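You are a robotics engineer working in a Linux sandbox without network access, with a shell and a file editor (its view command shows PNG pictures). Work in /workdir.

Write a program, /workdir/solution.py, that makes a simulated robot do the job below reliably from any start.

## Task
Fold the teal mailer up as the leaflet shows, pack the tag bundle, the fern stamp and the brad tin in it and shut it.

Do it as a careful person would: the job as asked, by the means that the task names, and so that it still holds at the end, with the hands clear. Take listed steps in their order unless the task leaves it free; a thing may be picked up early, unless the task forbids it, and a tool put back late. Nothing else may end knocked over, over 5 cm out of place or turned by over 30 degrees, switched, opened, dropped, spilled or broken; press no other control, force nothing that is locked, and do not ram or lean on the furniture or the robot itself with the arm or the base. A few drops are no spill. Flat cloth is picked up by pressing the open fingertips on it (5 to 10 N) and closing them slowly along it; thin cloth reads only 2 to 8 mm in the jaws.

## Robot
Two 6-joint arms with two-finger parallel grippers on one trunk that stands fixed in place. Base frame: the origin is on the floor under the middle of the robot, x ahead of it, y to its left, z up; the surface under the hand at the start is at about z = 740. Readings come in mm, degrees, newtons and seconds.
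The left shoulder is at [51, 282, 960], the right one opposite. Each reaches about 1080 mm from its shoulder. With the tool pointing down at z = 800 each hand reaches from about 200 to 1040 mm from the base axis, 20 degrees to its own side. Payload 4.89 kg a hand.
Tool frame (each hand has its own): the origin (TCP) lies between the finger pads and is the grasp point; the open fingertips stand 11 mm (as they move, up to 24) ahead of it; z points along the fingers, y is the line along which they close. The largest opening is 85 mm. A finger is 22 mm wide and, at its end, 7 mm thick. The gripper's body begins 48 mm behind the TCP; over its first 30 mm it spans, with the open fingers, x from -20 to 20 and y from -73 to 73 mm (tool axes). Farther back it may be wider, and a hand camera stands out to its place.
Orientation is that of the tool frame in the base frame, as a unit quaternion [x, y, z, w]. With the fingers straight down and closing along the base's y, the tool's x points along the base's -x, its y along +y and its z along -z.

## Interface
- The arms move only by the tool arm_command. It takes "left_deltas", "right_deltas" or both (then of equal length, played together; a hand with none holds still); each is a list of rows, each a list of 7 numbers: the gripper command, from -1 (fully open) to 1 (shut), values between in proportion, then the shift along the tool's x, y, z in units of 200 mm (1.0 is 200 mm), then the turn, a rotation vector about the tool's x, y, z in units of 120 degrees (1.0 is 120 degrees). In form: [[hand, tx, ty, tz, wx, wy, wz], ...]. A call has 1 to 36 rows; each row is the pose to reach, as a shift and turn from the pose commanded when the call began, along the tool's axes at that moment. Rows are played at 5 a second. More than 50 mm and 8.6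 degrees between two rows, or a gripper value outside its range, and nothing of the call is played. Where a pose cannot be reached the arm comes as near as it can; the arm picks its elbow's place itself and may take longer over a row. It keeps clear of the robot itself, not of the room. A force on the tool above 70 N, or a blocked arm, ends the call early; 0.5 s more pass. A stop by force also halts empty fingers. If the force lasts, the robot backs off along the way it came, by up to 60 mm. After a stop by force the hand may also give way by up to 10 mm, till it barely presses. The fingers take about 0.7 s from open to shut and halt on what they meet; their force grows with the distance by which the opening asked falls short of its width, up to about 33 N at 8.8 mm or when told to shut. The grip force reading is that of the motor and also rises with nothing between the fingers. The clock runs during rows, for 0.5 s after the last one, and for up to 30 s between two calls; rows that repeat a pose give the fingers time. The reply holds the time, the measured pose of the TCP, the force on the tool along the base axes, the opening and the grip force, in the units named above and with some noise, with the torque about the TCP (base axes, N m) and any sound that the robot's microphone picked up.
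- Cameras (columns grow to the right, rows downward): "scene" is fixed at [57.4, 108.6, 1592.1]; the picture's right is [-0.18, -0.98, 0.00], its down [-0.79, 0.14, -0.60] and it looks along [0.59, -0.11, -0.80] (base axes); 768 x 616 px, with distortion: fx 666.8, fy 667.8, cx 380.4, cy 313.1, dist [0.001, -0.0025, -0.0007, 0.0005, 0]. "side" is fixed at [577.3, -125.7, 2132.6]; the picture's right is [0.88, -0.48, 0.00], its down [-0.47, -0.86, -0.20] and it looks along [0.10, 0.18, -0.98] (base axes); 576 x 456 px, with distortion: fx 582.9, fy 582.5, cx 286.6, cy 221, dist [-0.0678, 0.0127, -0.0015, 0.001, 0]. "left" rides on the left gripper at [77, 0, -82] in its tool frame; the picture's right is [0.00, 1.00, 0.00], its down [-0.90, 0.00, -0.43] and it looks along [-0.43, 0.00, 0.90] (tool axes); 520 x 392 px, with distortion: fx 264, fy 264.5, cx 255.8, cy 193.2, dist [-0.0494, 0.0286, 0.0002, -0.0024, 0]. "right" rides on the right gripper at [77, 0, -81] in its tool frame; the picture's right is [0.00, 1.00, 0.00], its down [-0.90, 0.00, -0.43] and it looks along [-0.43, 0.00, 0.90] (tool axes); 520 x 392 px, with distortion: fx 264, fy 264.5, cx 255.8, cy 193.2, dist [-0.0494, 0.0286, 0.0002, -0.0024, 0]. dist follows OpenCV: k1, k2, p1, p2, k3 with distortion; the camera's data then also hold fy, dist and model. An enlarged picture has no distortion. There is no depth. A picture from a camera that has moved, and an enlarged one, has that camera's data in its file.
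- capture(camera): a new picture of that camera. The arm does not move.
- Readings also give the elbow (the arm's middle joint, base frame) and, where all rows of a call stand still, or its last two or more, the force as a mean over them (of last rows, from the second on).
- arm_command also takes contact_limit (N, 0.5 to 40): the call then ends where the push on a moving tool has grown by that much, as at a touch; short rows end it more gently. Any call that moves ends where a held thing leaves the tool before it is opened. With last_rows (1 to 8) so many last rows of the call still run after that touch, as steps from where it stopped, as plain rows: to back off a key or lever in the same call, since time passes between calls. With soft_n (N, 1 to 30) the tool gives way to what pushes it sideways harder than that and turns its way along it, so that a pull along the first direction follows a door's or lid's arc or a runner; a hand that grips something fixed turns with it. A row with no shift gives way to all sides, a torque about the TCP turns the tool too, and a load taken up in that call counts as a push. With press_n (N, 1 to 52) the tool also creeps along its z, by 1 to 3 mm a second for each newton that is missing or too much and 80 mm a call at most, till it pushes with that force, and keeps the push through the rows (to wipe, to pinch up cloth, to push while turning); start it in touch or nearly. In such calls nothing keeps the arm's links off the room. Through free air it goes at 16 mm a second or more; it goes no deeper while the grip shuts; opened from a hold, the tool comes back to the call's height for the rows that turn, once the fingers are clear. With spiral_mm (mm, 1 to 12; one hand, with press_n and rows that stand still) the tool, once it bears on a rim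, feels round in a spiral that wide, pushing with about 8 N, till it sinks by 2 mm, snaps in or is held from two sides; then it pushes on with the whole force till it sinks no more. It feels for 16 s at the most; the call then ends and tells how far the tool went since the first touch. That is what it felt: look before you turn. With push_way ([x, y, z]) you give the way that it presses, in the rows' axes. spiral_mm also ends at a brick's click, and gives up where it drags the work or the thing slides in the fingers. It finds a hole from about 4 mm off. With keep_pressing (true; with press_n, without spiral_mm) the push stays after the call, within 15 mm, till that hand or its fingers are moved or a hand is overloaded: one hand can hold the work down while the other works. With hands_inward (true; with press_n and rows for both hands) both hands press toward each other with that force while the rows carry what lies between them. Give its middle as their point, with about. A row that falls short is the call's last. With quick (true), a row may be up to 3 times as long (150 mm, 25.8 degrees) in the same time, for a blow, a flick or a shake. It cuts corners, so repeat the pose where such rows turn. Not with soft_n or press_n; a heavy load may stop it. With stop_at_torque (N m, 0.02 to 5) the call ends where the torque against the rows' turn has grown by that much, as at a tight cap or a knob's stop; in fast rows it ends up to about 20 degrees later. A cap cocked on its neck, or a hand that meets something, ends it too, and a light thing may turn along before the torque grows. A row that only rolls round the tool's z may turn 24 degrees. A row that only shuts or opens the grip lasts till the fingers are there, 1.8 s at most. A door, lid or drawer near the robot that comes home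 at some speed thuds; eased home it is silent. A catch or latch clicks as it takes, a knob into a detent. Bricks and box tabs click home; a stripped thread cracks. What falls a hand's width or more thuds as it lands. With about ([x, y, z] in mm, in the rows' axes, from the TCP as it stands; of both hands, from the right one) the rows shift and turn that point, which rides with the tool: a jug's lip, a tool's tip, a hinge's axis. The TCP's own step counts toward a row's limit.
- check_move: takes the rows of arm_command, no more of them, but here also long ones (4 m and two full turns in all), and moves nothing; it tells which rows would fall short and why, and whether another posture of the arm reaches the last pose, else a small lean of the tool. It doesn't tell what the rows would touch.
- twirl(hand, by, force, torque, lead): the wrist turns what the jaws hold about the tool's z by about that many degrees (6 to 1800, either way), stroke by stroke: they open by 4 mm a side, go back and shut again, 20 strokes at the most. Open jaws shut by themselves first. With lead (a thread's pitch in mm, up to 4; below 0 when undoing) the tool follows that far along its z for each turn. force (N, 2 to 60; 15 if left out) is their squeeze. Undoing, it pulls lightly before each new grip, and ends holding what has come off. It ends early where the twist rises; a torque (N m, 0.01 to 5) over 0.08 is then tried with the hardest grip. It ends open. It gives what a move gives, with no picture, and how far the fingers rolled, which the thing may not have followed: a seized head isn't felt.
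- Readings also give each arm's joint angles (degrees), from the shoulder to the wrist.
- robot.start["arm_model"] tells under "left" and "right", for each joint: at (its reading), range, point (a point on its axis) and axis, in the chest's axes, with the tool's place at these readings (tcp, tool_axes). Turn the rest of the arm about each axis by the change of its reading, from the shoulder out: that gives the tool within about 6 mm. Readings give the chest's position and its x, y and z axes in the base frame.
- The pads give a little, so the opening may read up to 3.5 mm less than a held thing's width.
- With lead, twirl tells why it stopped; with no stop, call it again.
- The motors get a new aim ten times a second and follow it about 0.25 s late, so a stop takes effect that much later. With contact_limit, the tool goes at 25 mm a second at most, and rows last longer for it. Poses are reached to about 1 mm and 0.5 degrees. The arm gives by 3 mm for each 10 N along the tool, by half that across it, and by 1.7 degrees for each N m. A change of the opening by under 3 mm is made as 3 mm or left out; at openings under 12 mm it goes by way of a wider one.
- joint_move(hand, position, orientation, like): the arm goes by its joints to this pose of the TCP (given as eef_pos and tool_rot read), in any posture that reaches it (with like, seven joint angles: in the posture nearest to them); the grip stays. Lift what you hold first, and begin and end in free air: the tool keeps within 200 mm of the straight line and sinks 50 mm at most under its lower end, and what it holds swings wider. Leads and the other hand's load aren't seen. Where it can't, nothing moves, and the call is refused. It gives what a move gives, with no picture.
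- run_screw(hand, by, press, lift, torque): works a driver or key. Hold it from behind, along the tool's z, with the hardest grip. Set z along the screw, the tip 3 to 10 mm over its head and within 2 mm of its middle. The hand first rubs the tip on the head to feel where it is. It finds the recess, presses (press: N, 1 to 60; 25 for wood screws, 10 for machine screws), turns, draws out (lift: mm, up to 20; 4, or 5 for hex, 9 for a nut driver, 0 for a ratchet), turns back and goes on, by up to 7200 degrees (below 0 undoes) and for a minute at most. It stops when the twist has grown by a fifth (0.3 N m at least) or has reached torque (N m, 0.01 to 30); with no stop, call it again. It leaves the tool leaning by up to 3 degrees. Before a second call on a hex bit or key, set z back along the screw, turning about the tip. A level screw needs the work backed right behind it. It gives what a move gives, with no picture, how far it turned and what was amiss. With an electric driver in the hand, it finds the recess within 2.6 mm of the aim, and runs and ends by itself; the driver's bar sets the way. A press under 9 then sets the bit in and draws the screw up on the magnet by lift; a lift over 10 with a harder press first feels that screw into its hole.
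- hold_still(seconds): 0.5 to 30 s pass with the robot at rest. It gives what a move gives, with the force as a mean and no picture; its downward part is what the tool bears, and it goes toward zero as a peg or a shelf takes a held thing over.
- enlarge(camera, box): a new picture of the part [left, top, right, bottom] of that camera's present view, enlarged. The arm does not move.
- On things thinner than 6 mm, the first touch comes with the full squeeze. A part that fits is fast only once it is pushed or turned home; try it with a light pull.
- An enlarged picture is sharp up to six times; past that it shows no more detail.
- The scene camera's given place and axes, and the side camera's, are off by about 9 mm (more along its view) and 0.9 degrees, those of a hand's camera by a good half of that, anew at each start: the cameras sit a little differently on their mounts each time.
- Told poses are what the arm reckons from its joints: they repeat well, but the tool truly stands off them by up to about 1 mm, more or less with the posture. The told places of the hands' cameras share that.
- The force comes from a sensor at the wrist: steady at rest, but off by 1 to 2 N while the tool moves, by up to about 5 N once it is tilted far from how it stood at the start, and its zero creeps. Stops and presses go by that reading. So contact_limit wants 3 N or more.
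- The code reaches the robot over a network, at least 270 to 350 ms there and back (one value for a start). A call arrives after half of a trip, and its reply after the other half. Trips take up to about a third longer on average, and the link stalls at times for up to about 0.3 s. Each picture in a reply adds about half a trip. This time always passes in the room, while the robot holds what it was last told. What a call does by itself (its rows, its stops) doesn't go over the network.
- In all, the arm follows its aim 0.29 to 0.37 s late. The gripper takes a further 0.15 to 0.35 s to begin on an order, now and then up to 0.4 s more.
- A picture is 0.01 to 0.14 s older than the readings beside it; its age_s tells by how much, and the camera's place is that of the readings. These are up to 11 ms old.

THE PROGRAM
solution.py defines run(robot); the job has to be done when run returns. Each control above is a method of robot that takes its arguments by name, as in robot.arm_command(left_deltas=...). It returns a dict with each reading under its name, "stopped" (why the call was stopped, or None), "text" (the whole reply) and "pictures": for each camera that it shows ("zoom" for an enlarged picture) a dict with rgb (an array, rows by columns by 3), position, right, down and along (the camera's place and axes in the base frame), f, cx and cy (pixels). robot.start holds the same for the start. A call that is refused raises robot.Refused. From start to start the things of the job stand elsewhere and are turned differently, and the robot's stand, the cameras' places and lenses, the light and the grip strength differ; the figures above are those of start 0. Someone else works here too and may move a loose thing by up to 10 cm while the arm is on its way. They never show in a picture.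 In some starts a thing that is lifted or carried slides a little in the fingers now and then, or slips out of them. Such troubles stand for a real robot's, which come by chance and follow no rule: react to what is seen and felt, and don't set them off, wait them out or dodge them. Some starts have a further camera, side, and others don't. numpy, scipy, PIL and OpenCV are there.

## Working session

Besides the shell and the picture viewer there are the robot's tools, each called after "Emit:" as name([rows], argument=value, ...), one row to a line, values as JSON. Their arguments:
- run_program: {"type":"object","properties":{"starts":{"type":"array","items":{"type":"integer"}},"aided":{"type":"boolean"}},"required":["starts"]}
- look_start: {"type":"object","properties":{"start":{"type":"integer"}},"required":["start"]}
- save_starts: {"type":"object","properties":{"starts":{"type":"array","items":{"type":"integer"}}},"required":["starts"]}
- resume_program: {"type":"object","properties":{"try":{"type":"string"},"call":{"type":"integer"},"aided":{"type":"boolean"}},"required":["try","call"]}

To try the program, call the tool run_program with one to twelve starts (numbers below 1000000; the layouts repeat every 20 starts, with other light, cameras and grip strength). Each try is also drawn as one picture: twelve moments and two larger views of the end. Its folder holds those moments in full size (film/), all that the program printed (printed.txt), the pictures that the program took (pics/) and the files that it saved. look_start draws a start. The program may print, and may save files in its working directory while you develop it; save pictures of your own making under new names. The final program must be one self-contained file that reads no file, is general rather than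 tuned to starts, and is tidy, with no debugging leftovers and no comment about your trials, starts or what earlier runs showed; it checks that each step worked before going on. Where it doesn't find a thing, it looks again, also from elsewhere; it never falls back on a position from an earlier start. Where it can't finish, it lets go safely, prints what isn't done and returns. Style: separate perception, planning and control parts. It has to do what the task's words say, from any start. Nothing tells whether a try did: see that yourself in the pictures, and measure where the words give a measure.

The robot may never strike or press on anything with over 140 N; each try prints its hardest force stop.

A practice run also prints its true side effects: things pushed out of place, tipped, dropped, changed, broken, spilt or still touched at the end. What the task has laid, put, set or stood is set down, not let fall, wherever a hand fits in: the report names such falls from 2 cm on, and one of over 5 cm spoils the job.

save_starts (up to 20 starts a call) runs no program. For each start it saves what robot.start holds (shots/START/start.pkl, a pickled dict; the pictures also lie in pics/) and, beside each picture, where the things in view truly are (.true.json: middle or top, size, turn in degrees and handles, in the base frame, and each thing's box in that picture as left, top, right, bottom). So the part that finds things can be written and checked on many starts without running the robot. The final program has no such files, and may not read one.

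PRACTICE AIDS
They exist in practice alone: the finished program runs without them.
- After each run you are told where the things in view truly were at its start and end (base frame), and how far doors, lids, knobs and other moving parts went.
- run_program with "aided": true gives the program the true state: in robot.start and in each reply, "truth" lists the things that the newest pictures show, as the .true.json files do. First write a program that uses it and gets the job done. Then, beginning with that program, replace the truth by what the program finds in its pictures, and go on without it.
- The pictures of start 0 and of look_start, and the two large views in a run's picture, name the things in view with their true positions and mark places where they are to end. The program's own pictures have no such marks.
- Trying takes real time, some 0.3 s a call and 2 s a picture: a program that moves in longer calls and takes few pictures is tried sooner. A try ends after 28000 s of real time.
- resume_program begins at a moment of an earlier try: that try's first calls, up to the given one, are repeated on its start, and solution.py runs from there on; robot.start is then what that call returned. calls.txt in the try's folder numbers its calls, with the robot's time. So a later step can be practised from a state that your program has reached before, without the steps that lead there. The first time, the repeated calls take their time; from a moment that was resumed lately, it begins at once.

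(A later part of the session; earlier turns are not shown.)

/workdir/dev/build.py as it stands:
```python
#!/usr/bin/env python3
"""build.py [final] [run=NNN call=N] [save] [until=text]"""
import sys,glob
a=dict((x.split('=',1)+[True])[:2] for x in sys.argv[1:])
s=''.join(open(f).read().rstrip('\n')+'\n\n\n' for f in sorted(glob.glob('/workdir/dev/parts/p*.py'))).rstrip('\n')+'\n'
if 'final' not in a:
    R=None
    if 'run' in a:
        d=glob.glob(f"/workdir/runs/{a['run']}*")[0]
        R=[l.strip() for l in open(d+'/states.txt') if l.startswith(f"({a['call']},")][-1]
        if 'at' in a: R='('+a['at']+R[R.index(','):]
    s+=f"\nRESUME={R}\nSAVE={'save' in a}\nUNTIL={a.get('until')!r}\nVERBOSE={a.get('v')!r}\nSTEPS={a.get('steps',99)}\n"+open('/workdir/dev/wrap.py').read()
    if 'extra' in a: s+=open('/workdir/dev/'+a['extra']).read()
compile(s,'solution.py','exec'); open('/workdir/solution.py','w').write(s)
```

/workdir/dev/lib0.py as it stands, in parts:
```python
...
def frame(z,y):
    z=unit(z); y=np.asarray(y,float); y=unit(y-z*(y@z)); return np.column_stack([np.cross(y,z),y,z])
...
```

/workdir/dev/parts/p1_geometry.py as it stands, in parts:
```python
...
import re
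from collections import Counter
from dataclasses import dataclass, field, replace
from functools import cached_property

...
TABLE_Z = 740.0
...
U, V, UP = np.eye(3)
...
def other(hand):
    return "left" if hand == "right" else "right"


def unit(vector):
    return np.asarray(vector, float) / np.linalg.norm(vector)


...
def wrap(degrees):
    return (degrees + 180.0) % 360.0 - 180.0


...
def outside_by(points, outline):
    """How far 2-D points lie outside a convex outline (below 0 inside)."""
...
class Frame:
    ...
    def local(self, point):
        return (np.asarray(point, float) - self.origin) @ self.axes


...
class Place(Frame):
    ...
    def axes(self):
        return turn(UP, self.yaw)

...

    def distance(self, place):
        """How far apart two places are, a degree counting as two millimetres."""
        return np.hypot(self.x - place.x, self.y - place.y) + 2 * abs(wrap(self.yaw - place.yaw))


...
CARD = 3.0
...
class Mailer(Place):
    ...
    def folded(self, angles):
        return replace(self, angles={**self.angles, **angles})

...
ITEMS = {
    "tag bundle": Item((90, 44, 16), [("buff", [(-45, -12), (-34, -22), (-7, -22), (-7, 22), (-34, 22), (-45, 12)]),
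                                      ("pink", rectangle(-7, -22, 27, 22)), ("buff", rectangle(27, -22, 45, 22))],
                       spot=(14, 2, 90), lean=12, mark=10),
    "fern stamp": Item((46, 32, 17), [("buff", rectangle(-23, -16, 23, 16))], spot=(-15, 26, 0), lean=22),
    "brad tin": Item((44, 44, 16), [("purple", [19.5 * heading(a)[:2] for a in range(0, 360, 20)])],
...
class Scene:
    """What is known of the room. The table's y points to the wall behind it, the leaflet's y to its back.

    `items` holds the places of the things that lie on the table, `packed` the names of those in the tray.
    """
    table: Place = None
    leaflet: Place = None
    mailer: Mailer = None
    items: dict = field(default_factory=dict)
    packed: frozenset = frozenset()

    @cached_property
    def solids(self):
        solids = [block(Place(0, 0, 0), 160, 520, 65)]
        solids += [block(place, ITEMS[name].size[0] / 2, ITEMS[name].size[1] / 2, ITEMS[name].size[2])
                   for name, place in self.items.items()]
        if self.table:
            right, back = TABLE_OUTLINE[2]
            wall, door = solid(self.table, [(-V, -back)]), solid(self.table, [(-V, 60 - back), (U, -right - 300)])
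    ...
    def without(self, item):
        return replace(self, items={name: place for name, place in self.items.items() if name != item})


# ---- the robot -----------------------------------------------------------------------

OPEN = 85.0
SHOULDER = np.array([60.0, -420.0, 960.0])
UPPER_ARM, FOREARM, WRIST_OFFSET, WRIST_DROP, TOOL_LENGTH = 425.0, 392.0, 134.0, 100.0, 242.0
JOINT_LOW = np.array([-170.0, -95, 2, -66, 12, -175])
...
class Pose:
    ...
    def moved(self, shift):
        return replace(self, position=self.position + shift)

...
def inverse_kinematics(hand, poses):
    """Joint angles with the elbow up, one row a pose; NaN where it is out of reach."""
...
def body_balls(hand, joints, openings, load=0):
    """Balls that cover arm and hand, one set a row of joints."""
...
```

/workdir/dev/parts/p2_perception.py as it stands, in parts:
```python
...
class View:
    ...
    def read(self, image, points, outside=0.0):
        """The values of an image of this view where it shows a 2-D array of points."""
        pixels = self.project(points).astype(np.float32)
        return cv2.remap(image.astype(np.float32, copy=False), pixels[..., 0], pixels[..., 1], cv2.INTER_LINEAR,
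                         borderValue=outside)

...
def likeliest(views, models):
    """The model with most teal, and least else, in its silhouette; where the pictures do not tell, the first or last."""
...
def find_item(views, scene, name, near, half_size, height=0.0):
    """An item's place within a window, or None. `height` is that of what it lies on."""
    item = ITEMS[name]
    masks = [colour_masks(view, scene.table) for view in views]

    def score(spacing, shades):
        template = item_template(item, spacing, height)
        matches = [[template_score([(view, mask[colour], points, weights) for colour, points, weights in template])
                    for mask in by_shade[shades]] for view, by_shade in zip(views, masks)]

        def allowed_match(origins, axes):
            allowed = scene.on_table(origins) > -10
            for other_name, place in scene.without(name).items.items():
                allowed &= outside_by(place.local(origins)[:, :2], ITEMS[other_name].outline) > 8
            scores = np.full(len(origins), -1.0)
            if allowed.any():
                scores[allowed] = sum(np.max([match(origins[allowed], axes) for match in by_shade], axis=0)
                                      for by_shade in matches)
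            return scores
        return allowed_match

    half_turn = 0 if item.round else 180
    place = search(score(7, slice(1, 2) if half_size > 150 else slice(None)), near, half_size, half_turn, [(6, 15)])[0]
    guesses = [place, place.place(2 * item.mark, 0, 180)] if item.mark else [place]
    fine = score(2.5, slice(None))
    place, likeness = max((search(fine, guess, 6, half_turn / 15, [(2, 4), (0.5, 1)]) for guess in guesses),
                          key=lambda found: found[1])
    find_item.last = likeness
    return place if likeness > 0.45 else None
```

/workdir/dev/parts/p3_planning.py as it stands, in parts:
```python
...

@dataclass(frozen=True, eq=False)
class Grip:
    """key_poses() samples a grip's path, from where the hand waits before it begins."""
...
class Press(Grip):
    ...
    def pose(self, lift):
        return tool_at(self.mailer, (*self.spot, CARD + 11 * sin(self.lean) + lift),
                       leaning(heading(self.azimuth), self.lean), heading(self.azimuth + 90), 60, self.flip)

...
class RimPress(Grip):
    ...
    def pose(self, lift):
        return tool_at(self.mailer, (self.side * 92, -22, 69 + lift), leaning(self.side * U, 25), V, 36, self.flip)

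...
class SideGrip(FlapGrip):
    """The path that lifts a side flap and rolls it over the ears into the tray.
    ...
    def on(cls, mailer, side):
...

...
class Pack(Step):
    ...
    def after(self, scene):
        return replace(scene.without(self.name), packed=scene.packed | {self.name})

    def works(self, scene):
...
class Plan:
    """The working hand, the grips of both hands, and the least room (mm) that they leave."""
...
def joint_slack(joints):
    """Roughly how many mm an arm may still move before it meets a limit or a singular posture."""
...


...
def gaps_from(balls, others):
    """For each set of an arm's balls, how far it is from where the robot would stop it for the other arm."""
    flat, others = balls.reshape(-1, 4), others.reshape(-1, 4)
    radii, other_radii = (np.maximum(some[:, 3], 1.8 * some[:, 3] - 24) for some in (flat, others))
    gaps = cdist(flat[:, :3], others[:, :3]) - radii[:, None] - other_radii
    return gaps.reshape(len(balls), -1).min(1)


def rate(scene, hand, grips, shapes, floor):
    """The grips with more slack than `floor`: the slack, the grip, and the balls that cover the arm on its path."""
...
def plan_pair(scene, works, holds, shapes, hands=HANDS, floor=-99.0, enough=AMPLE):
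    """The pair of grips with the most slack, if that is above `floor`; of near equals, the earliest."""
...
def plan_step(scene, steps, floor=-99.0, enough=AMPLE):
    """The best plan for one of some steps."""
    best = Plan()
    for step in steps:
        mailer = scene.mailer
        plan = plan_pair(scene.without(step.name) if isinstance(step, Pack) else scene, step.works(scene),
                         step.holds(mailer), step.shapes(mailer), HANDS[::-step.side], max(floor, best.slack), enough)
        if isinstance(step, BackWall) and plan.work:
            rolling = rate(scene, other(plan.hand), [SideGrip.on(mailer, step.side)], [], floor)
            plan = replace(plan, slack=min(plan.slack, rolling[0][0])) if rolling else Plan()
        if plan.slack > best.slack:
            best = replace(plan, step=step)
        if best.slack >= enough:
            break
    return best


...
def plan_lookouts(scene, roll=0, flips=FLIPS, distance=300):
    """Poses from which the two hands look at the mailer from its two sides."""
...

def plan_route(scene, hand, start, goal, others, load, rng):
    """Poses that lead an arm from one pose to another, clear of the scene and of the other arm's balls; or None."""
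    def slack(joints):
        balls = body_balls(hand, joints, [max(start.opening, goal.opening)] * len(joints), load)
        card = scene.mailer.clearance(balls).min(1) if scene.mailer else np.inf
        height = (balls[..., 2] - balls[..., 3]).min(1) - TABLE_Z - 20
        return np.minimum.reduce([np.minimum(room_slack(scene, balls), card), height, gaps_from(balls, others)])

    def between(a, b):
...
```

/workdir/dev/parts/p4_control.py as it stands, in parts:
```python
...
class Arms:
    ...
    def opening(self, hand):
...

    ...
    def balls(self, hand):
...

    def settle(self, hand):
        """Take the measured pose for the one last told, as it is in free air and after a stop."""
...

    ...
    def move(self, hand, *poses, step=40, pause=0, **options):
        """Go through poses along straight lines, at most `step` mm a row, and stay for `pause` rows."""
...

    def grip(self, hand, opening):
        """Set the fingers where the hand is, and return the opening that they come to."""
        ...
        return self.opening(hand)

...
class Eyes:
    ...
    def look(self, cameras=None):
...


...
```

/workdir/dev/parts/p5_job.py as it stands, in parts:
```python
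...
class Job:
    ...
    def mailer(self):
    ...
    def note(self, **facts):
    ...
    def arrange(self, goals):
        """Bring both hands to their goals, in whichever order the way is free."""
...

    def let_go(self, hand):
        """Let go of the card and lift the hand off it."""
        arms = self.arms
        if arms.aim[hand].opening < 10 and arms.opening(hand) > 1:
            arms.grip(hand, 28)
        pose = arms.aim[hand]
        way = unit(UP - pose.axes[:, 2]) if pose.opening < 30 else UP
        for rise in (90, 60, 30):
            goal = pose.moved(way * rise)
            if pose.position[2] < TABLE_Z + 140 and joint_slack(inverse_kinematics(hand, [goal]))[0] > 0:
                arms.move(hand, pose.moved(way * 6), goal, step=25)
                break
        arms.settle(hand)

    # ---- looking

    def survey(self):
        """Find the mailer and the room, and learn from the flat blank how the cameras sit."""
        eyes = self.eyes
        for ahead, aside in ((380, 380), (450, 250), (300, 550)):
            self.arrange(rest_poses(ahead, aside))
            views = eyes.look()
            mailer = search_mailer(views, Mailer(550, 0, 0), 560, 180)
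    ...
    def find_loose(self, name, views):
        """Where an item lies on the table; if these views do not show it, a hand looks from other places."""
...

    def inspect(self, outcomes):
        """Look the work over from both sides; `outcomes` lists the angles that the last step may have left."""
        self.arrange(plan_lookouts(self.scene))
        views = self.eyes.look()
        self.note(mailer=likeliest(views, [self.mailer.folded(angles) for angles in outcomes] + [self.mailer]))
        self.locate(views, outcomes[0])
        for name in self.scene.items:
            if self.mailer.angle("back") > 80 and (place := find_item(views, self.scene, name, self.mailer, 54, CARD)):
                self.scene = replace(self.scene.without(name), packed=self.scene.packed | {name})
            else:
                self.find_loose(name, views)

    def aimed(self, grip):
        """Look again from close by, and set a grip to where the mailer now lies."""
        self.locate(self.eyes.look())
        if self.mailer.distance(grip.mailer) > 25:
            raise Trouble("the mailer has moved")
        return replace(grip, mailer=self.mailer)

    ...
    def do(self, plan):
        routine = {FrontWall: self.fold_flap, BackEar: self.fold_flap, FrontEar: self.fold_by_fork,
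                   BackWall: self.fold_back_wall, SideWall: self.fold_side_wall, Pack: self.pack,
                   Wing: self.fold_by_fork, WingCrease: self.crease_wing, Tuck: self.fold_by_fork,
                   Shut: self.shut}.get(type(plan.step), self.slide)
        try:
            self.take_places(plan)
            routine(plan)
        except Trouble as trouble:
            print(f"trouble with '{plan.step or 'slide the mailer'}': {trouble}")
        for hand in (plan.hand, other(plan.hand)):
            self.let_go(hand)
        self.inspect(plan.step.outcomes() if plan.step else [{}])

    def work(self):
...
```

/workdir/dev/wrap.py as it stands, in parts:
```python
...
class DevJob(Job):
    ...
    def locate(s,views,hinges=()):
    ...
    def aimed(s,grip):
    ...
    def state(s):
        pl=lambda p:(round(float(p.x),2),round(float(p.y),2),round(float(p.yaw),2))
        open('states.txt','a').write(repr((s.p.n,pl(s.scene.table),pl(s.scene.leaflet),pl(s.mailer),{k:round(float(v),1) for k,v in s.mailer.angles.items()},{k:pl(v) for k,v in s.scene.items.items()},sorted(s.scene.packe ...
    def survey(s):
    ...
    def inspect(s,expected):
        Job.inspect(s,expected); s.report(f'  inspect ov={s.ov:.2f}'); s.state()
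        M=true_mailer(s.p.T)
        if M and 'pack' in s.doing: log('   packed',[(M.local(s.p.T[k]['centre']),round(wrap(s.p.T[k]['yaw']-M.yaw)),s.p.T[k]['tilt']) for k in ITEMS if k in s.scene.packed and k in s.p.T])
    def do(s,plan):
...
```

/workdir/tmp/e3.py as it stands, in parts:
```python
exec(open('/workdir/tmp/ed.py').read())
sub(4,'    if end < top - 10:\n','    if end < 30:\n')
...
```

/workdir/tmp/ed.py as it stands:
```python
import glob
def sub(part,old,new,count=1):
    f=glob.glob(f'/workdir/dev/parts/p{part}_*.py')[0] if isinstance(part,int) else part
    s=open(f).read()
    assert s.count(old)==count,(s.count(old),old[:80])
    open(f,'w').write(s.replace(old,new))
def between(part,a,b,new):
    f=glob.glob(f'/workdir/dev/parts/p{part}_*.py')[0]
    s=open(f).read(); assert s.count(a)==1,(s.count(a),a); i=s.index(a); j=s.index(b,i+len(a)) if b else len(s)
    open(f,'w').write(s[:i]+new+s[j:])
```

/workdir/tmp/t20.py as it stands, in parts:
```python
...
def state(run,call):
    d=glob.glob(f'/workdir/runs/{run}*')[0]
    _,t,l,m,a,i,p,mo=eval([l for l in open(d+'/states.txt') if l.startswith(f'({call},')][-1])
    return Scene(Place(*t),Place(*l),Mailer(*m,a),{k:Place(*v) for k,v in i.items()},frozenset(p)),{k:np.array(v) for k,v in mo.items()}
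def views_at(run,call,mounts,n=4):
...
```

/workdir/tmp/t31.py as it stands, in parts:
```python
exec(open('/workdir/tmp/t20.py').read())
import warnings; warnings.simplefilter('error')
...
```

```bash
cd /workdir; for s in 27 31 34 35; do echo == $s; tail -22 runs/058_start$s/log.txt | cut -c1-220; done
```

```text
== 27
  File "solution.py", line 2144, in run
    job.survey(); job.work(); print('DONE')
                  ~~~~~~~~^^
  File "solution.py", line 2041, in work
    self.do(plan)
    ~~~~~~~^^^^^^
  File "solution.py", line 2138, in do
    Job.do(s,plan)
    ~~~~~~^^^^^^^^
  File "solution.py", line 2029, in do
    self.let_go(hand)
    ~~~~~~~~~~~^^^^^^
  File "solution.py", line 1820, in let_go
    arms.move(hand, pose.moved(way * 6), goal, step=25)
    ~~~~~~~~~^^^^^^^^^^^^^^^^^^^^^^^^^^^^^^^^^^^^^^^^^^
  File "solution.py", line 1550, in move
    return self.play(hand, rows + [poses[-1]] * pause, **options)
           ~~~~~~~~~^^^^^^^^^^^^^^^^^^^^^^^^^^^^^^^^^^^^^^^^^^^^^
  File "solution.py", line 1527, in play
    raise Trouble(f"the {hand} hand fell short of its path")
<run_path>.Trouble: the left hand fell short of its path

== 31
  File "solution.py", line 2144, in run
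    job.survey(); job.work(); print('DONE')
                  ~~~~~~~~^^
  File "solution.py", line 2041, in work
    self.do(plan)
    ~~~~~~~^^^^^^
  File "solution.py", line 2138, in do
    Job.do(s,plan)
    ~~~~~~^^^^^^^^
  File "solution.py", line 2029, in do
    self.let_go(hand)
    ~~~~~~~~~~~^^^^^^
  File "solution.py", line 1820, in let_go
    arms.move(hand, pose.moved(way * 6), goal, step=25)
    ~~~~~~~~~^^^^^^^^^^^^^^^^^^^^^^^^^^^^^^^^^^^^^^^^^^
  File "solution.py", line 1550, in move
    return self.play(hand, rows + [poses[-1]] * pause, **options)
           ~~~~~~~~~^^^^^^^^^^^^^^^^^^^^^^^^^^^^^^^^^^^^^^^^^^^^^
  File "solution.py", line 1527, in play
    raise Trouble(f"the {hand} hand fell short of its path")
<run_path>.Trouble: the right hand fell short of its path

== 34
  File "solution.py", line 2144, in run
    job.survey(); job.work(); print('DONE')
                  ~~~~~~~~^^
  File "solution.py", line 2041, in work
    self.do(plan)
    ~~~~~~~^^^^^^
  File "solution.py", line 2138, in do
    Job.do(s,plan)
    ~~~~~~^^^^^^^^
  File "solution.py", line 2029, in do
    self.let_go(hand)
    ~~~~~~~~~~~^^^^^^
  File "solution.py", line 1820, in let_go
    arms.move(hand, pose.moved(way * 6), goal, step=25)
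    ~~~~~~~~~^^^^^^^^^^^^^^^^^^^^^^^^^^^^^^^^^^^^^^^^^^
  File "solution.py", line 1550, in move
    return self.play(hand, rows + [poses[-1]] * pause, **options)
           ~~~~~~~~~^^^^^^^^^^^^^^^^^^^^^^^^^^^^^^^^^^^^^^^^^^^^^
  File "solution.py", line 1527, in play
    raise Trouble(f"the {hand} hand fell short of its path")
<run_path>.Trouble: the right hand fell short of its path

== 35
  File "solution.py", line 2144, in run
    job.survey(); job.work(); print('DONE')
                  ~~~~~~~~^^
  File "solution.py", line 2041, in work
    self.do(plan)
    ~~~~~~~^^^^^^
  File "solution.py", line 2138, in do
    Job.do(s,plan)
    ~~~~~~^^^^^^^^
  File "solution.py", line 2029, in do
    self.let_go(hand)
    ~~~~~~~~~~~^^^^^^
  File "solution.py", line 1820, in let_go
    arms.move(hand, pose.moved(way * 6), goal, step=25)
    ~~~~~~~~~^^^^^^^^^^^^^^^^^^^^^^^^^^^^^^^^^^^^^^^^^^
  File "solution.py", line 1550, in move
    return self.play(hand, rows + [poses[-1]] * pause, **options)
           ~~~~~~~~~^^^^^^^^^^^^^^^^^^^^^^^^^^^^^^^^^^^^^^^^^^^^^
  File "solution.py", line 1527, in play
    raise Trouble(f"the {hand} hand fell short of its path")
<run_path>.Trouble: the right hand fell short of its path
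```

```bash
cd /workdir; cat runs/058_start29/log.txt | cut -c1-200
```

```text
survey #21 t=95 err [0.9 0.2] 0.1 
   mounts {'left': array([-0.1,  0.1,  0.1, -0.4, -2.5, 10.2]), 'right': array([-0.2,  0. ,  0.3, -1.2, -3.5,  3.5]), 'scene': array([ 0.1,  0.5,  0. , -2.2,  0.4, 17.6]), 'side': array([ 0.2,  0.1, -
fold the front wall up [right slack 30] #21 real=261
   aim moved=0.4 ov=0.97 #28 t=142 err [ 0.8 -0.1] 0.0 
   aim moved=0.4 ov=0.98 #34 t=149 err [0.7 0. ] 0.0 
   #50 STOP stopped in row 4 (left hand): the held thing left the tool; the commanded pose is now the measured one
  inspect ov=0.96 #58 t=226 err [ 0.8 -0.2] -0.0 F=0/3
fold the front wall up [right slack 30] #58 real=337
   aim moved=0.4 ov=0.97 #65 t=252 err [ 0.7 -0.4] -0.2 
   aim moved=0.4 ov=0.98 #71 t=259 err [ 0.5 -0.2] -0.2 
   #87 STOP stopped in row 4 (left hand): the held thing left the tool; the commanded pose is now the measured one
  inspect ov=0.93 #95 t=336 err [ 1. -0.] 0.2 F=89/88 feL=-17/-16 feR=-16/-16
fold the right front ear in [right slack 30] #95 real=409
   aim moved=0.3 ov=0.97 #101 t=353 err [1.1 0.1] 0.1 
   aim moved=0.4 ov=0.98 #107 t=360 err [1.3 0. ] 0.2 
   #118 STOP stopped in row 4 (left hand): the held thing left the tool; the commanded pose is now the measured one
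  inspect ov=0.93 #125 t=417 err [0.9 0.1] 0.3 F=89/89 feL=-17/-16 feR=88/87
fold the left front ear in [right slack 30] #125 real=464
   aim moved=0.6 ov=0.97 #131 t=436 err [ 0.4 -0.1] 0.3 
   aim moved=0.3 ov=0.98 #137 t=443 err [0.6 0.1] -0.1 
   #148 STOP stopped in row 4 (left hand): the held thing left the tool; the commanded pose is now the measured one
  inspect ov=0.93 #155 t=502 err [1.  0.2] 0.0 F=89/89 feL=87/87 feR=88/87
crease the left back ear [left slack 19] #155 real=518
   aim moved=0.5 ov=0.97 #162 t=525 err [0.6 0.1] -0.0 
   aim moved=0.6 ov=0.97 #168 t=533 err [ 0.6 -0.2] 0.0 
   #184 STOP stopped in row 4 (right hand): the held thing left the tool; the commanded pose is now the measured one
  inspect ov=0.93 #192 t=592 err [1.1 0.1] 0.0 F=89/89 feL=87/87 beL=92/92 feR=88/87
slide to [-166.7 -117.3  -18.8] [left slack 30] #192 real=585
   aim moved=0.4 ov=0.95 #198 t=618 err [0.8 0.2] -0.0 
  inspect ov=0.94 #209 t=644 err [0.8 0.5] 0.1 F=89/89 feL=87/87 beL=92/90 feR=88/87
crease the right back ear [right slack 30] #209 real=613
   aim moved=0.3 ov=0.96 #215 t=659 err [0.6 0.6] 0.1 
   aim moved=0.4 ov=0.97 #221 t=667 err [0.5 0.6] 0.0 
   #237 STOP stopped in row 4 (left hand): the held thing left the tool; the commanded pose is now the measured one
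  inspect ov=0.93 #244 t=716 err [0.7 0.4] 0.1 F=89/89 feL=87/87 beL=92/90 feR=88/87 beR=89/89
raise the back wall and roll a side wall in [left slack 26] #244 real=663
   aim moved=0.3 ov=0.96 #251 t=742 err [0.8 0.3] 0.2 
   aim moved=0.8 ov=0.95 #257 t=749 err [0.1 0.3] 0.2 
   #274 STOP stopped in row 4 (right hand): the held thing left the tool; the commanded pose is now the measured one
   aim moved=1.3 ov=0.96 #280 t=800 err [-0.3  0.9] -0.1 F=89/88 B=89/88 feL=87/88 beL=92/90 feR=88/87 beR=89/89
   aim moved=1.7 ov=0.96 #298 t=831 err [0.8 0.7] 0.2 F=89/88 B=89/88 feL=87/88 beL=92/90 feR=88/87 beR=89/89 oR=33/34 tR=4/5 iR=6/5
   #318 heard: click
  inspect ov=0.87 #330 t=896 err [0.6 0.5] 0.3 F=89/88 B=89/89 feL=87/87 beL=92/90 feR=88/89 beR=89/89 oR=90/90 tR=90/88 iR=90/92
roll the left side wall in [left slack 22] #330 real=818
   aim moved=0.6 ov=0.92 #337 t=920 err [0.8 0.8] 0.4 
   aim moved=1.5 ov=0.91 #343 t=927 err [1.1 0.8] -0.2 F=89/88 B=89/89 feL=87/87 beL=92/90 feR=88/90 beR=89/89 oR=90/90 tR=90/88 iR=90/92
   aim moved=0.7 ov=0.89 #361 t=959 err [0.5 0.9] -0.2 F=89/89 B=89/89 feL=87/87 beL=92/90 oL=33/35 tL=4/1 iL=6/7 feR=88/90 beR=89/90 oR=90/90 tR=90/88 iR=90/92
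   #380 heard: click
  inspect ov=0.86 #393 t=1023 err [0.1 0.6] -0.2 F=89/89 B=89/89 feL=87/89 beL=92/89 oL=90/90 tL=90/93 iL=90/87 feR=88/89 beR=89/89 oR=90/90 tR=90/88 iR=90/92
pack the tag bundle [right slack 30] #393 real=924
   aim moved=0.7 ov=0.75 #406 t=1075 err [0.5 0.8] -0.1 
   #408 STOP stopped in row 17 (right hand): the force on the tool changed by as much as was asked; the commanded pose now 
  inspect ov=0.75 #422 t=1118 err [0.  0.6] -0.2 F=89/89 B=89/89 feL=87/89 beL=92/89 oL=90/90 tL=90/93 iL=90/87 feR=88/89 beR=89/89 oR=90/90 tR=90/88 iR=90/92
   packed [(array([42.1,  3.4, 11. ]), 95, 0), (array([327.6,  53.8,   8. ]), -175, 0)]
pack the brad tin [left slack 30] #422 real=979
   aim moved=0.6 ov=0.71 #435 t=1160 err [-0.4  0.5] -0.3 
   #437 STOP stopped in row 17 (left hand): the force on the tool changed by as much as was asked; the commanded pose now l
  inspect ov=0.69 #447 t=1193 err [0.  0.7] -0.1 F=89/89 B=89/89 feL=87/89 beL=92/89 oL=90/90 tL=90/93 iL=90/87 feR=88/89 beR=89/89 oR=90/90 tR=90/88 iR=90/92
   packed [(array([45.2,  2.9, 11. ]), 96, 0), (array([327.6,  53.8,   8. ]), -175, 0), (array([-15.3, -19.2,  11. ]), 115, 0)]
bend the right wing in [right slack 30] #447 real=1018
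   aim moved=0.9 ov=0.80 #453 t=1210 err [-0.6  0.2] -0.2 
   aim moved=0.8 ov=0.86 #459 t=1216 err [0.5 0.4] -0.3 
   #466 STOP stopped in row 4 (left hand): the held thing left the tool; the commanded pose is now the measured one
  inspect ov=0.66 #473 t=1249 err [-0.2  0.3] -0.2 F=89/89 B=89/90 feL=87/89 beL=92/89 oL=90/90 tL=90/93 iL=90/87 feR=88/89 beR=89/89 wR=51/52 oR=90/90 tR=90/88 iR=90/92
crease the right wing [right slack 30] #473 real=1057
   aim moved=0.5 ov=0.82 #479 t=1266 err [-0.4 -0. ] -0.3 
   aim moved=0.7 ov=0.87 #485 t=1273 err [-0.1  0. ] -0.4 
   #494 STOP stopped in row 4 (left hand): the held thing left the tool; the commanded pose is now the measured one
  inspect ov=0.71 #501 t=1313 err [-0.1  0.3] -0.3 F=89/90 B=89/90 feL=87/89 beL=92/89 oL=90/90 tL=90/92 iL=90/87 feR=88/89 beR=89/89 wR=91/93 oR=90/90 tR=90/88 iR=90/92
bend the left wing in [left slack 30] #501 real=1097
   aim moved=0.9 ov=0.83 #507 t=1330 err [-0.6 -0.2] -0.2 
   aim moved=1.3 ov=0.88 #513 t=1337 err [-0.8 -0.1] -0.1 
   #520 STOP stopped in row 4 (right hand): the held thing left the tool; the commanded pose is now the measured one
  inspect ov=0.67 #528 t=1377 err [-0.5  0.7] -0.3 F=89/90 B=89/90 feL=87/89 beL=92/89 wL=51/50 oL=90/90 tL=90/92 iL=90/87 feR=88/89 beR=89/89 wR=91/93 oR=90/90 tR=90/88 iR=90/92
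crease the left wing [left slack 30] #528 real=1136
   aim moved=0.9 ov=0.79 #535 t=1403 err [-1.2  0.3] -0.3 
   aim moved=1.1 ov=0.84 #541 t=1410 err [-1.3  0.3] -0.2 
   #550 STOP stopped in row 4 (right hand): the held thing left the tool; the commanded pose is now the measured one
  inspect ov=0.71 #558 t=1456 err [0.1 0.3] 0.3 F=89/90 B=89/90 feL=87/89 beL=92/89 wL=91/91 oL=90/90 tL=90/92 iL=90/88 feR=88/89 beR=89/89 wR=91/93 oR=90/90 tR=90/88 iR=90/92
bend the tuck flap [right slack 30] #558 real=1181
   aim moved=0.5 ov=0.74 #564 t=1472 err [-0.1  0.2] 0.2 
   aim moved=1.2 ov=0.82 #570 t=1478 err [1.1 0. ] 0.3 
   #577 STOP stopped in row 4 (left hand): the held thing left the tool; the commanded pose is now the measured one
  inspect ov=0.68 #584 t=1514 err [0.1 0.5] 0.1 F=89/90 B=89/90 T=38/37 feL=87/89 beL=92/89 wL=91/91 oL=90/90 tL=90/92 iL=90/88 feR=88/89 beR=89/89 wR=91/93 oR=90/90 tR=90/88 iR=90/92
shut the lid [right slack 30] #584 real=1216
   aim moved=0.5 ov=0.82 #590 t=1530 err [0.3 0.1] 0.1 
   aim moved=0.7 ov=0.86 #596 t=1537 err [0.6 0.1] 0.0 F=89/90 B=89/90 T=38/37 feL=87/90 beL=92/89 wL=91/91 oL=90/90 tL=90/92 iL=90/88 feR=88/89 beR=89/89 wR=91/93 oR=90/90 tR=90/88 iR=90/92
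   #620 STOP stopped in row 4 (left hand): the held thing left the tool; the commanded pose is now the measured one
  inspect ov=0.82 #627 t=1600 err [-0.7  0.5] -0.2 F=89/89 B=89/91 L=89/92 T=88/88 feL=87/89 beL=92/89 wL=91/91 oL=90/90 tL=90/92 iL=90/88 feR=88/89 beR=89/89 wR=91/93 oR=90/90 tR=90/87 iR=90/92
DONE
```

View /workdir/tmp/leaf.png

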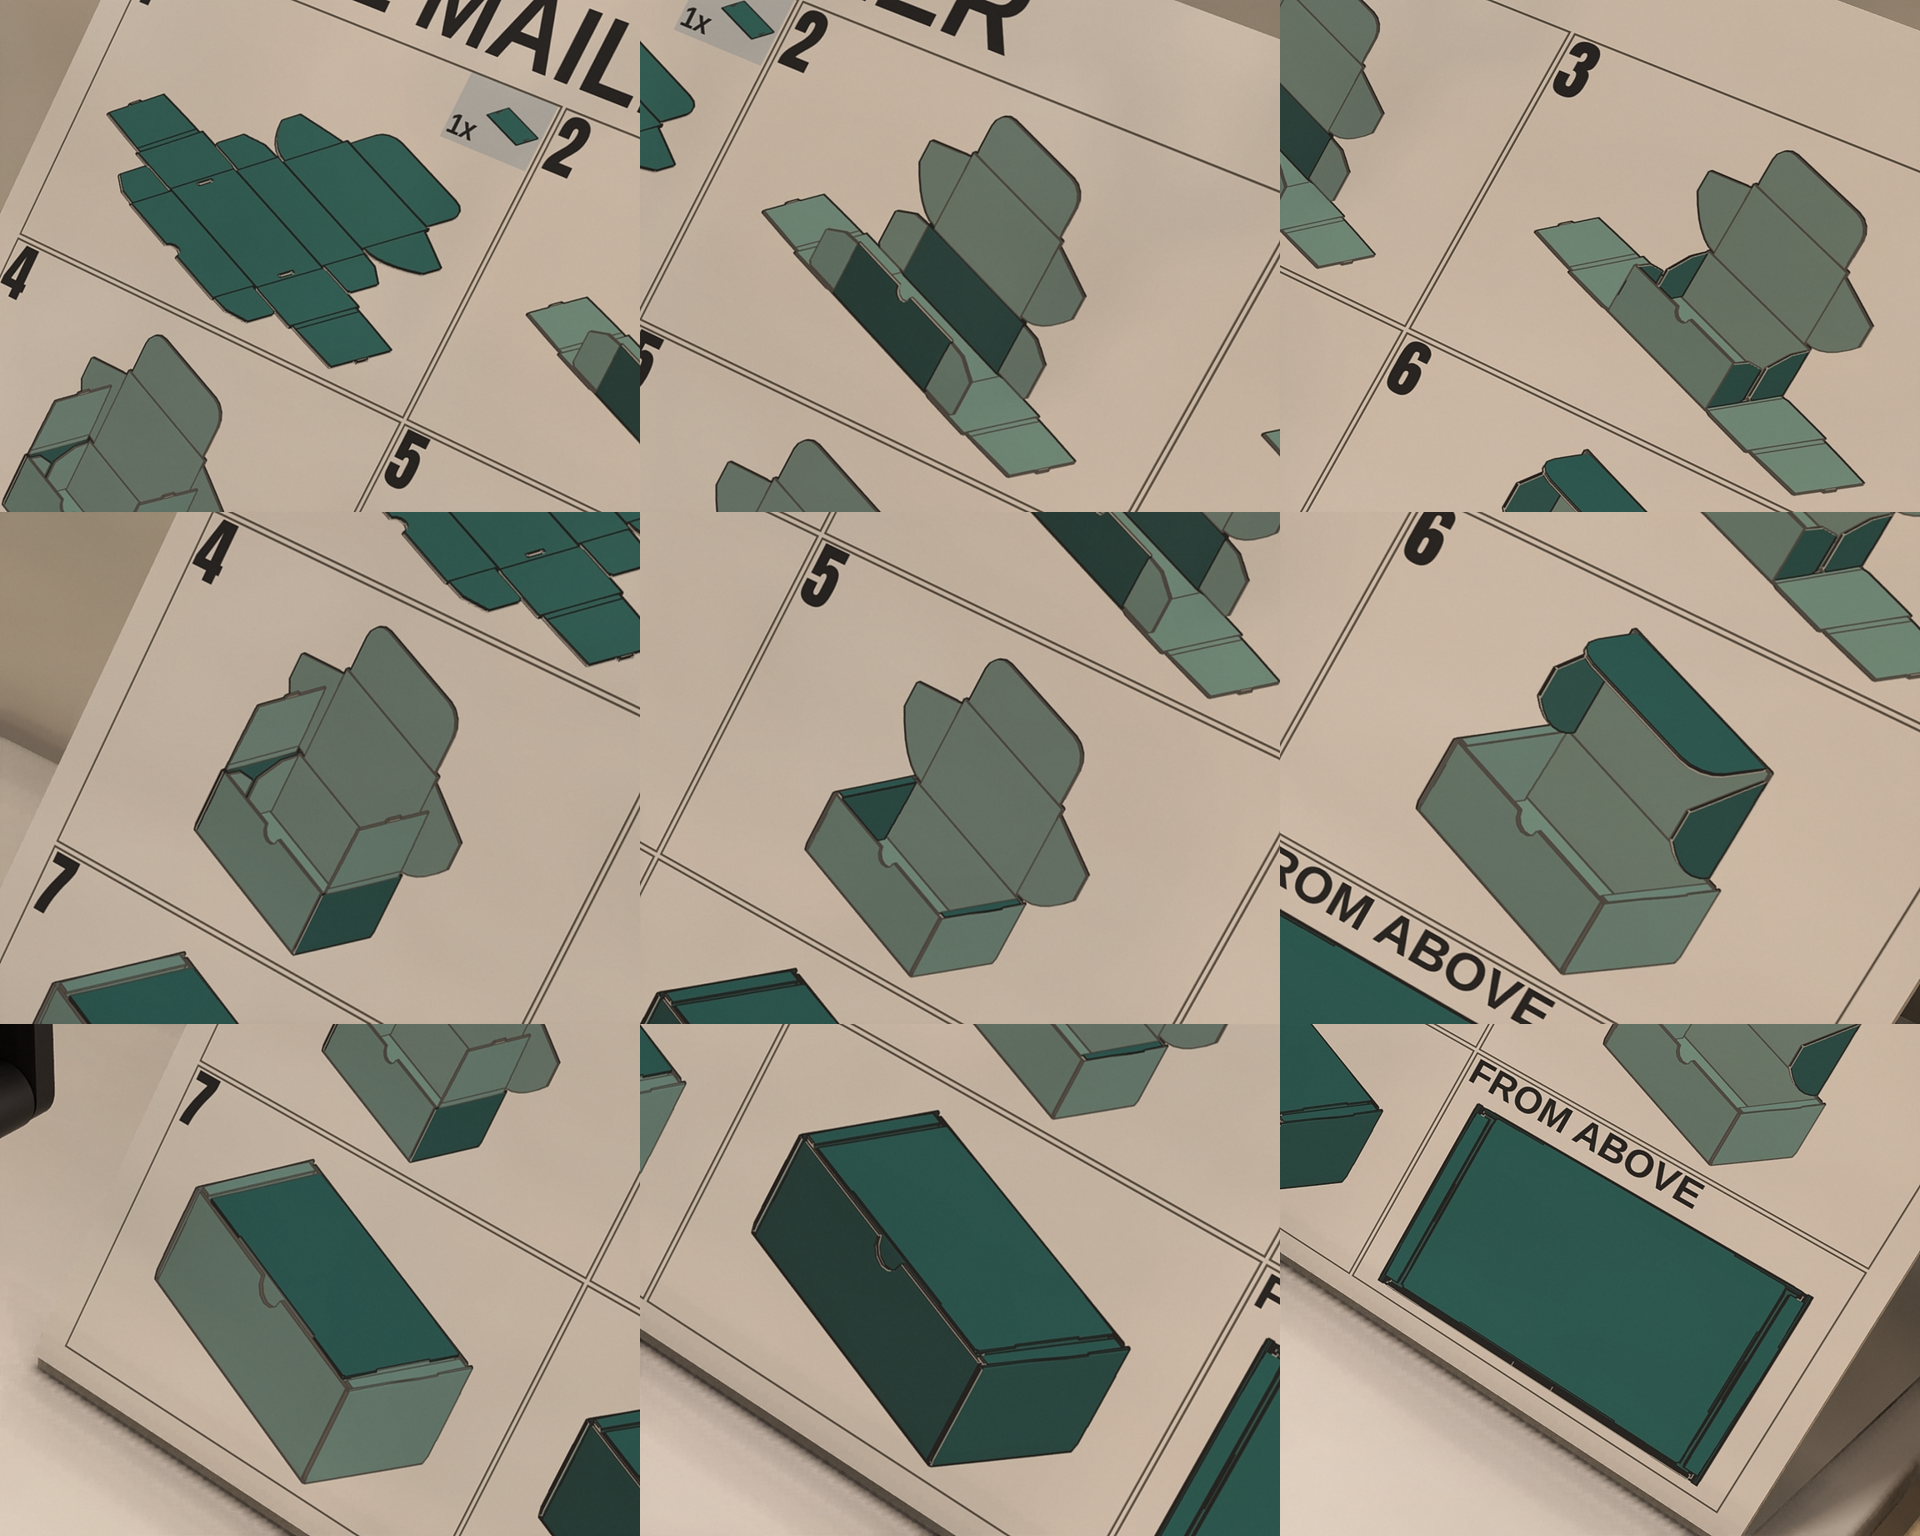

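```bash
cd /workdir; for s in 27 31 34 35; do echo == $s; grep -v "aim moved\|left the tool" runs/058_start$s/log.txt | grep -B7 -A1 "ENDED" | cut -c1-220; done
```

```text
== 27
crease the right back ear [right slack 30] #21 real=270
  inspect ov=0.95 #56 t=189 err [-0.4 -0.4] -0.3 beR=87/88
slide to [-187.6  -73.8   22. ] [left slack 30] #56 real=357
  inspect ov=0.95 #73 t=250 err [-0.6 -0.7] -0.1 beR=87/88
fold the front wall up [left slack 30] #73 real=388
   #105 left hand out of reach, approached as far as the arm can: row 5 (row 5: the arm would meet the other arm; short by 10.0 mm and 0.0 degrees)
      gap 18.1 25 4 [56.7, 27.9, 0.0, 92.2, 125.2, 114.5, -12.2] [7.1, 34.1, 0.0, 103.8, 120.2, 81.8, -155.9]
ENDED Trouble('the left hand fell short of its path')
Traceback (most recent call last):
== 31
fold the right front ear in [right slack 30] #93 real=390
  inspect ov=0.94 #123 t=400 err [ 0.2 -0.2] -0.1 F=90/90 feL=-22/-23 feR=87/87
fold the left front ear in [right slack 30] #123 real=452
  inspect ov=0.94 #153 t=486 err [ 0.  -0.8] -0.1 F=90/90 feL=87/88 feR=87/87
crease the left back ear [right slack 23] #153 real=511
   #180 right hand out of reach, approached as far as the arm can: row 4 (row 4: the arm would meet the other arm; short by 10.0 mm and 0.0 degrees)
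      gap 1.2 3 22 [0.2, 40.5, 0.0, 93.8, 105.7, 68.9, 33.6] [59.0, 46.1, 0.0, 67.4, 118.3, 114.7, -11.1]
ENDED Trouble('the right hand fell short of its path')
Traceback (most recent call last):
== 34
fold the right front ear in [right slack 30] #57 real=361
  inspect ov=0.96 #88 t=302 err [-0.1  0.3] -0.3 F=90/90 feL=-21/-20 feR=87/87
crease the right back ear [right slack 24] #88 real=425
  inspect ov=0.95 #124 t=378 err [-0.1  0.4] -0.3 F=90/90 feL=-21/-20 feR=87/87 beR=90/89
fold the left front ear in [right slack 21] #124 real=477
   #148 right hand out of reach, approached as far as the arm can: row 5 (row 5: the arm would meet the other arm; short by 20.0 mm and 0.0 degrees)
      gap 42.6 4 25 [-1.9, 32.3, 0.0, 109.4, 110.3, 72.6, 26.1] [54.2, 34.6, 0.0, 76.0, 110.9, 90.1, -10.5]
ENDED Trouble('the right hand fell short of its path')
Traceback (most recent call last):
== 35
  inspect ov=0.93 #214 t=650 err [0.8 0.4] 0.0 F=91/92 feL=87/87 beL=89/89 feR=87/86 beR=90/90
raise the back wall and roll a side wall in [left slack 24] #214 real=633
   #264 right hand out of reach, approached as far as the arm can: row 2 (row 2: the arm would meet the other arm; short by 13.0 mm and 0.0 degrees)
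      gap -2.0 3 25 [15.1, 43.1, 0.0, 89.6, 125.8, 115.5, 105.6] [60.2, 37.6, 0.0, 93.0, 142.9, 112.1, -30.6]
trouble with 'raise the back wall and roll a side wall in': the right hand fell short of its path
   #267 right hand out of reach, approached as far as the arm can: row 4 (row 4: the arm would meet the other arm; short by 22.0 mm and 0.0 degrees)
      gap 2.4 3 25 [17.0, 37.5, 0.0, 85.3, 114.7, 115.6, 107.7] [60.2, 33.7, 0.0, 91.3, 137.3, 112.0, -30.6]
ENDED Trouble('the right hand fell short of its path')
Traceback (most recent call last):
```

```bash
cd /workdir; cp -r dev/parts tmp/parts_058; cat > tmp/e4.py <<'E'
exec(open('/workdir/tmp/ed.py').read())
# scene: packed items keep their places
sub(1,"""    `items` holds the places of the things that lie on the table, `packed` the names of those in the tray.
""","""    `items` holds the places of the things that lie on the table, `packed` those in the tray, in the mailer's frame.
""")
sub(1,"    packed: frozenset = frozenset()\n","    packed: dict = field(default_factory=dict)\n")
sub(1,"""        return replace(self, items={name: place for name, place in self.items.items() if name != item})
""","""        return replace(self, items={name: place for name, place in self.items.items() if name != item})

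    def with_packed(self, item, spot):
        return replace(self.without(item), packed={**self.packed, item: spot})

    def item_places(self):
        return {**self.items, **{name: self.mailer.place(*spot) for name, spot in self.packed.items()}}
""")
sub(1,"""    def distance(self, place):
        \"\"\"How far apart""","""    def coordinates(self, place):
        return (*self.local(place.origin)[:2], wrap(place.yaw - self.yaw))

    def distance(self, place):
        \"\"\"How far apart""")
sub(2,"""            for other_name, place in scene.without(name).items.items():
                allowed &= outside_by(place.local(origins)[:, :2], ITEMS[other_name].outline) > 8
""","""            for other_name, place in scene.item_places().items():
                if other_name != name:
                    allowed &= outside_by(place.local(origins)[:, :2], ITEMS[other_name].outline) > 8
""")
sub(2,"    find_item.last = likeness\n","")
sub(3,"        return replace(scene.without(self.name), packed=scene.packed | {self.name})\n","        return scene.with_packed(self.name, ITEMS[self.name].spot)\n")
sub(3,"""    radii, other_radii = (np.maximum(some[:, 3], 1.8 * some[:, 3] - 24) for some in (flat, others))
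""","""    radii, other_radii = (np.interp(some[:, 3], (0, 24, 42, 58), (0, 24, 48, 96)) for some in (flat, others))
""")
sub(3,"""            rolling = rate(scene, other(plan.hand), [SideGrip.on(mailer, step.side)], [], floor)
            plan = replace(plan, slack=min(plan.slack, rolling[0][0])) if rolling else Plan()
""","""            rolling = plan_pair(scene, [SideGrip.on(mailer, step.side)], [EarHold(mailer, 1, -step.side)], [],
                                [other(plan.hand)], floor)
            plan = replace(plan, slack=min(plan.slack, rolling.slack))
""")
sub(3,'''@dataclass(frozen=True, eq=False)
class Fork(Grip):''','''class EarHold(BackEarGrip):
    """The end of the last stroke, where the hand stays till a side wall locks the back wall."""

    def key_poses(self):
        return super().key_poses()[-2:-1]


@dataclass(frozen=True, eq=False)
class Fork(Grip):''')
sub(3,'''def plan_route(scene,''','''def plan_lift(hand, pose, others):
    """Poses that take a hand off the card, as far as its reach and the other arm's balls allow."""
    way = unit(UP - pose.axes[:, 2]) if pose.opening < 30 else UP
    path = [pose.moved(way * rise) for rise in (6, 30, 60, 90, 120)]
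    path = [step for step in path[:4] if step.position[2] < TABLE_Z + 230]
    if not path:
        return []
    joints = np.nan_to_num(inverse_kinematics(hand, [pose, *path]))
    gaps = gaps_from(body_balls(hand, joints, [pose.opening] * len(joints)), others)
    free = (joint_slack(joints) > 0) & (gaps >= min(gaps[0], 0))
    return list(itertools.compress(path, np.logical_and.accumulate(free[1:])))


def plan_route(scene,''')
between(5,"    def let_go(self, hand):","    # ---- looking",'''    def let_go(self, hand):
        """Let go of the card and lift the hand off it."""
        arms = self.arms
        with suppress(Trouble):
            if arms.aim[hand].opening < 10 and arms.opening(hand) > 1:
                arms.grip(hand, 28)
            if arms.aim[hand].position[2] < TABLE_Z + 140:
                if lift := plan_lift(hand, arms.aim[hand], arms.balls(other(hand))):
                    arms.move(hand, lift[0], lift[-1], step=25)
        arms.settle(hand)

''')
sub(1,"from collections import Counter\n","from collections import Counter\nfrom contextlib import suppress\n")
sub(3,'''    path = [pose.moved(way * rise) for rise in (6, 30, 60, 90, 120)]
    path = [step for step in path[:4] if step.position[2] < TABLE_Z + 230]
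    if not path:
        return []
''','''    path = [pose.moved(way * rise) for rise in (6, 30, 60, 90)]
''')
between(5,"    def inspect(self, outcomes):","    def aimed(self, grip):",'''    def inspect(self, step):
        """Look the work over from both sides, to see what a step has left and where the items are."""
        self.arrange(plan_lookouts(self.scene))
        views, outcomes = self.eyes.look(), step.outcomes() if step else [{}]
        self.note(mailer=likeliest(views, [self.mailer.folded(angles) for angles in outcomes] + [self.mailer]))
        self.locate(views, outcomes[0])
        for name, place in self.scene.items.items():
            if step == Pack(1, name) and not find_item(views, self.scene, name, place, 18):
                if packed := find_item(views, self.scene, name, self.mailer, 54, CARD):
                    self.scene = self.scene.with_packed(name, self.mailer.coordinates(packed))
                    continue
            self.find_loose(name, views)

''')
sub(5,"        self.inspect(plan.step.outcomes() if plan.step else [{}])\n","        self.inspect(plan.step)\n")
W='/workdir/dev/wrap.py'
sub(W,"sorted(s.scene.packed),","{k:tuple(round(float(x),1) for x in v) for k,v in s.scene.packed.items()},")
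sub(W,"frozenset(p)","dict(p) if isinstance(p,dict) else {k:ITEMS[k].spot for k in p}")
sub(W,"[(M.local(s.p.T[k]['centre']),round(wrap(s.p.T[k]['yaw']-M.yaw)),s.p.T[k]['tilt']) for k","[(np.array(s.scene.packed[k]),M.local(s.p.T[k]['centre']),round(wrap(s.p.T[k]['yaw']-M.yaw)),s.p.T[k]['tilt']) for k")
sub('/workdir/tmp/t20.py',"frozenset(p)","dict(p) if isinstance(p,dict) else {k:ITEMS[k].spot for k in p}")
E
python3 tmp/e4.py && (python3 tmp/t13.py 0 1 2 3 4 5 6 7 8 9 > tmp/a.txt 2>&1 & python3 tmp/t13.py 10 11 12 13 14 15 16 17 18 19 > tmp/b.txt 2>&1; wait; cat tmp/a.txt tmp/b.txt)
```

```text
0 FW+r FE+r FE-l BE-l [168,214,2] BE+r BW+l [301,175,-23] SW-l P+r P+r P+r W+r WC+r W-l WC-l T+r S+r 14 s
1 FW+r FE+r FE-l BE+r BE-l [236,227,-5] BW+l [301,175,-23] SW-l P+r P+r P+r W+r WC+r W-l WC-l T+r S+r 11 s
2 FW+r FE+r FE-r BE-r [209,127,13] BE+r BW+l [247,132,-24] SW-l P+r P+r(17) P+r W+r WC+r W-l WC-l T+r S+r 18 s
3 FW+r FE-l BE-l FE+r [289,136,22] BE+r BW+l SW-l P+r P+r P+r W+r WC+r W-l WC-l T-l S-l 9 s
4 BE+r [199,229,9] FW-l FE+r FE-l BE-l BW+l [258,238,17] SW-l P+r P+r P+r(3) W+r [174,267,-20] WC+r W-l WC-l T-l S+r 32 s
5 FW+r FE+r FE-r BE-r [238,165,62] BE+l [146,146,15] BW+l(15) [252,129,-23] SW-l P+r P+r P+r W+r WC+r W-l WC-l T+r S+r 22 s
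6 FW-l FE+r FE-l BE+r BE-l BW+l [213,153,-48] SW-l P+r P+r P+r W+r WC+r W-l WC-l T+r S+r 5 s
7 BE+r [220,197,39] FW-l FE+r FE-l BE-l BW-r [207,177,31] SW+r P+r P+l P+r W+r WC+r W-l WC-l T-l S+r 28 s
8 FW+r FE+r BE-l FE-r [196,146,-1] BE+r BW+l [271,154,-10] SW-l P+r P+r P+r W+r WC+r W-l WC-l T-l S-l 15 s
9 FW+r FE+r FE-r BE-l [236,192,-1] BE+r BW+l [247,132,-24] SW-l P+r P+r P+l W+r WC+r W-l WC-l T+r S+r 17 s
10 BE-l [237,154,-5] FW-l FE+r FE-l BE+r BW+l [231,142,-33] SW-l P+r P+r(14) P+r W+r WC+r W-l WC-l T+r S+r 29 s
11 FW+r FE+r FE-r BE+r [221,219,10] BE-l BW+l [268,223,-13] SW-l P+r(13) P+r P+r W+r WC+r W-l WC-l [246,185,-10] T+r S-l 26 s
12 FW+r FE+r BE-l [259,168,-5] FE-l BE+r BW+l [299,175,-17] SW-l P+r P+r P+r W+r WC+r W-l WC-l T+r S-l 23 s
13 BE+r [248,179,11] FW+r FE+r BE-l FE-r BW+l [247,132,-24] SW-l P+r P+r P+r W+r WC+r W-l WC-l T+r S+r 25 s
14 FW+r FE+r BE+r FE-l [203,195,-12] BE-l BW+l [231,142,-33] SW-l P+r P+r P+r W-l WC-l W+r WC+r T+r S-l 15 s
15 FW+r FE-r BE+l BE-r [186,146,16] FE+r BW+l [247,132,-24] SW-l P+r(18) P+r P+r W+r WC+r W-l WC-l T+r S+r 17 s
16 BE-l [226,137,-22] FW-l FE+r FE-l BE+r BW+l [247,132,-24] SW-l P+r P+r P+r W+r WC+r W-l WC-l T+r S+r 27 s
17 FW+r FE+r FE-l BE-l [177,187,-2] BE+r BW+l [231,142,-33] SW-l P+r P+r P+r W+r WC+r W-l WC-l T+r S+r 10 s
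18 BE+r [272,186,-0] FW+r FE+r FE-l BE-l BW+l [301,175,-23] SW-l P+r P+r P+r W+r WC+r W-l WC-l T+r S+r 26 s
19 FW+r FE+r FE-l BE-l [236,192,-1] BE+r BW+l [268,223,-13] SW-l P+r P+r(12) P+r W+r WC+r W-l WC-l [246,185,-10] T-l S-l 26 s
```

```bash
cd /workdir; python3 dev/build.py save
```

```text
(no output)
```

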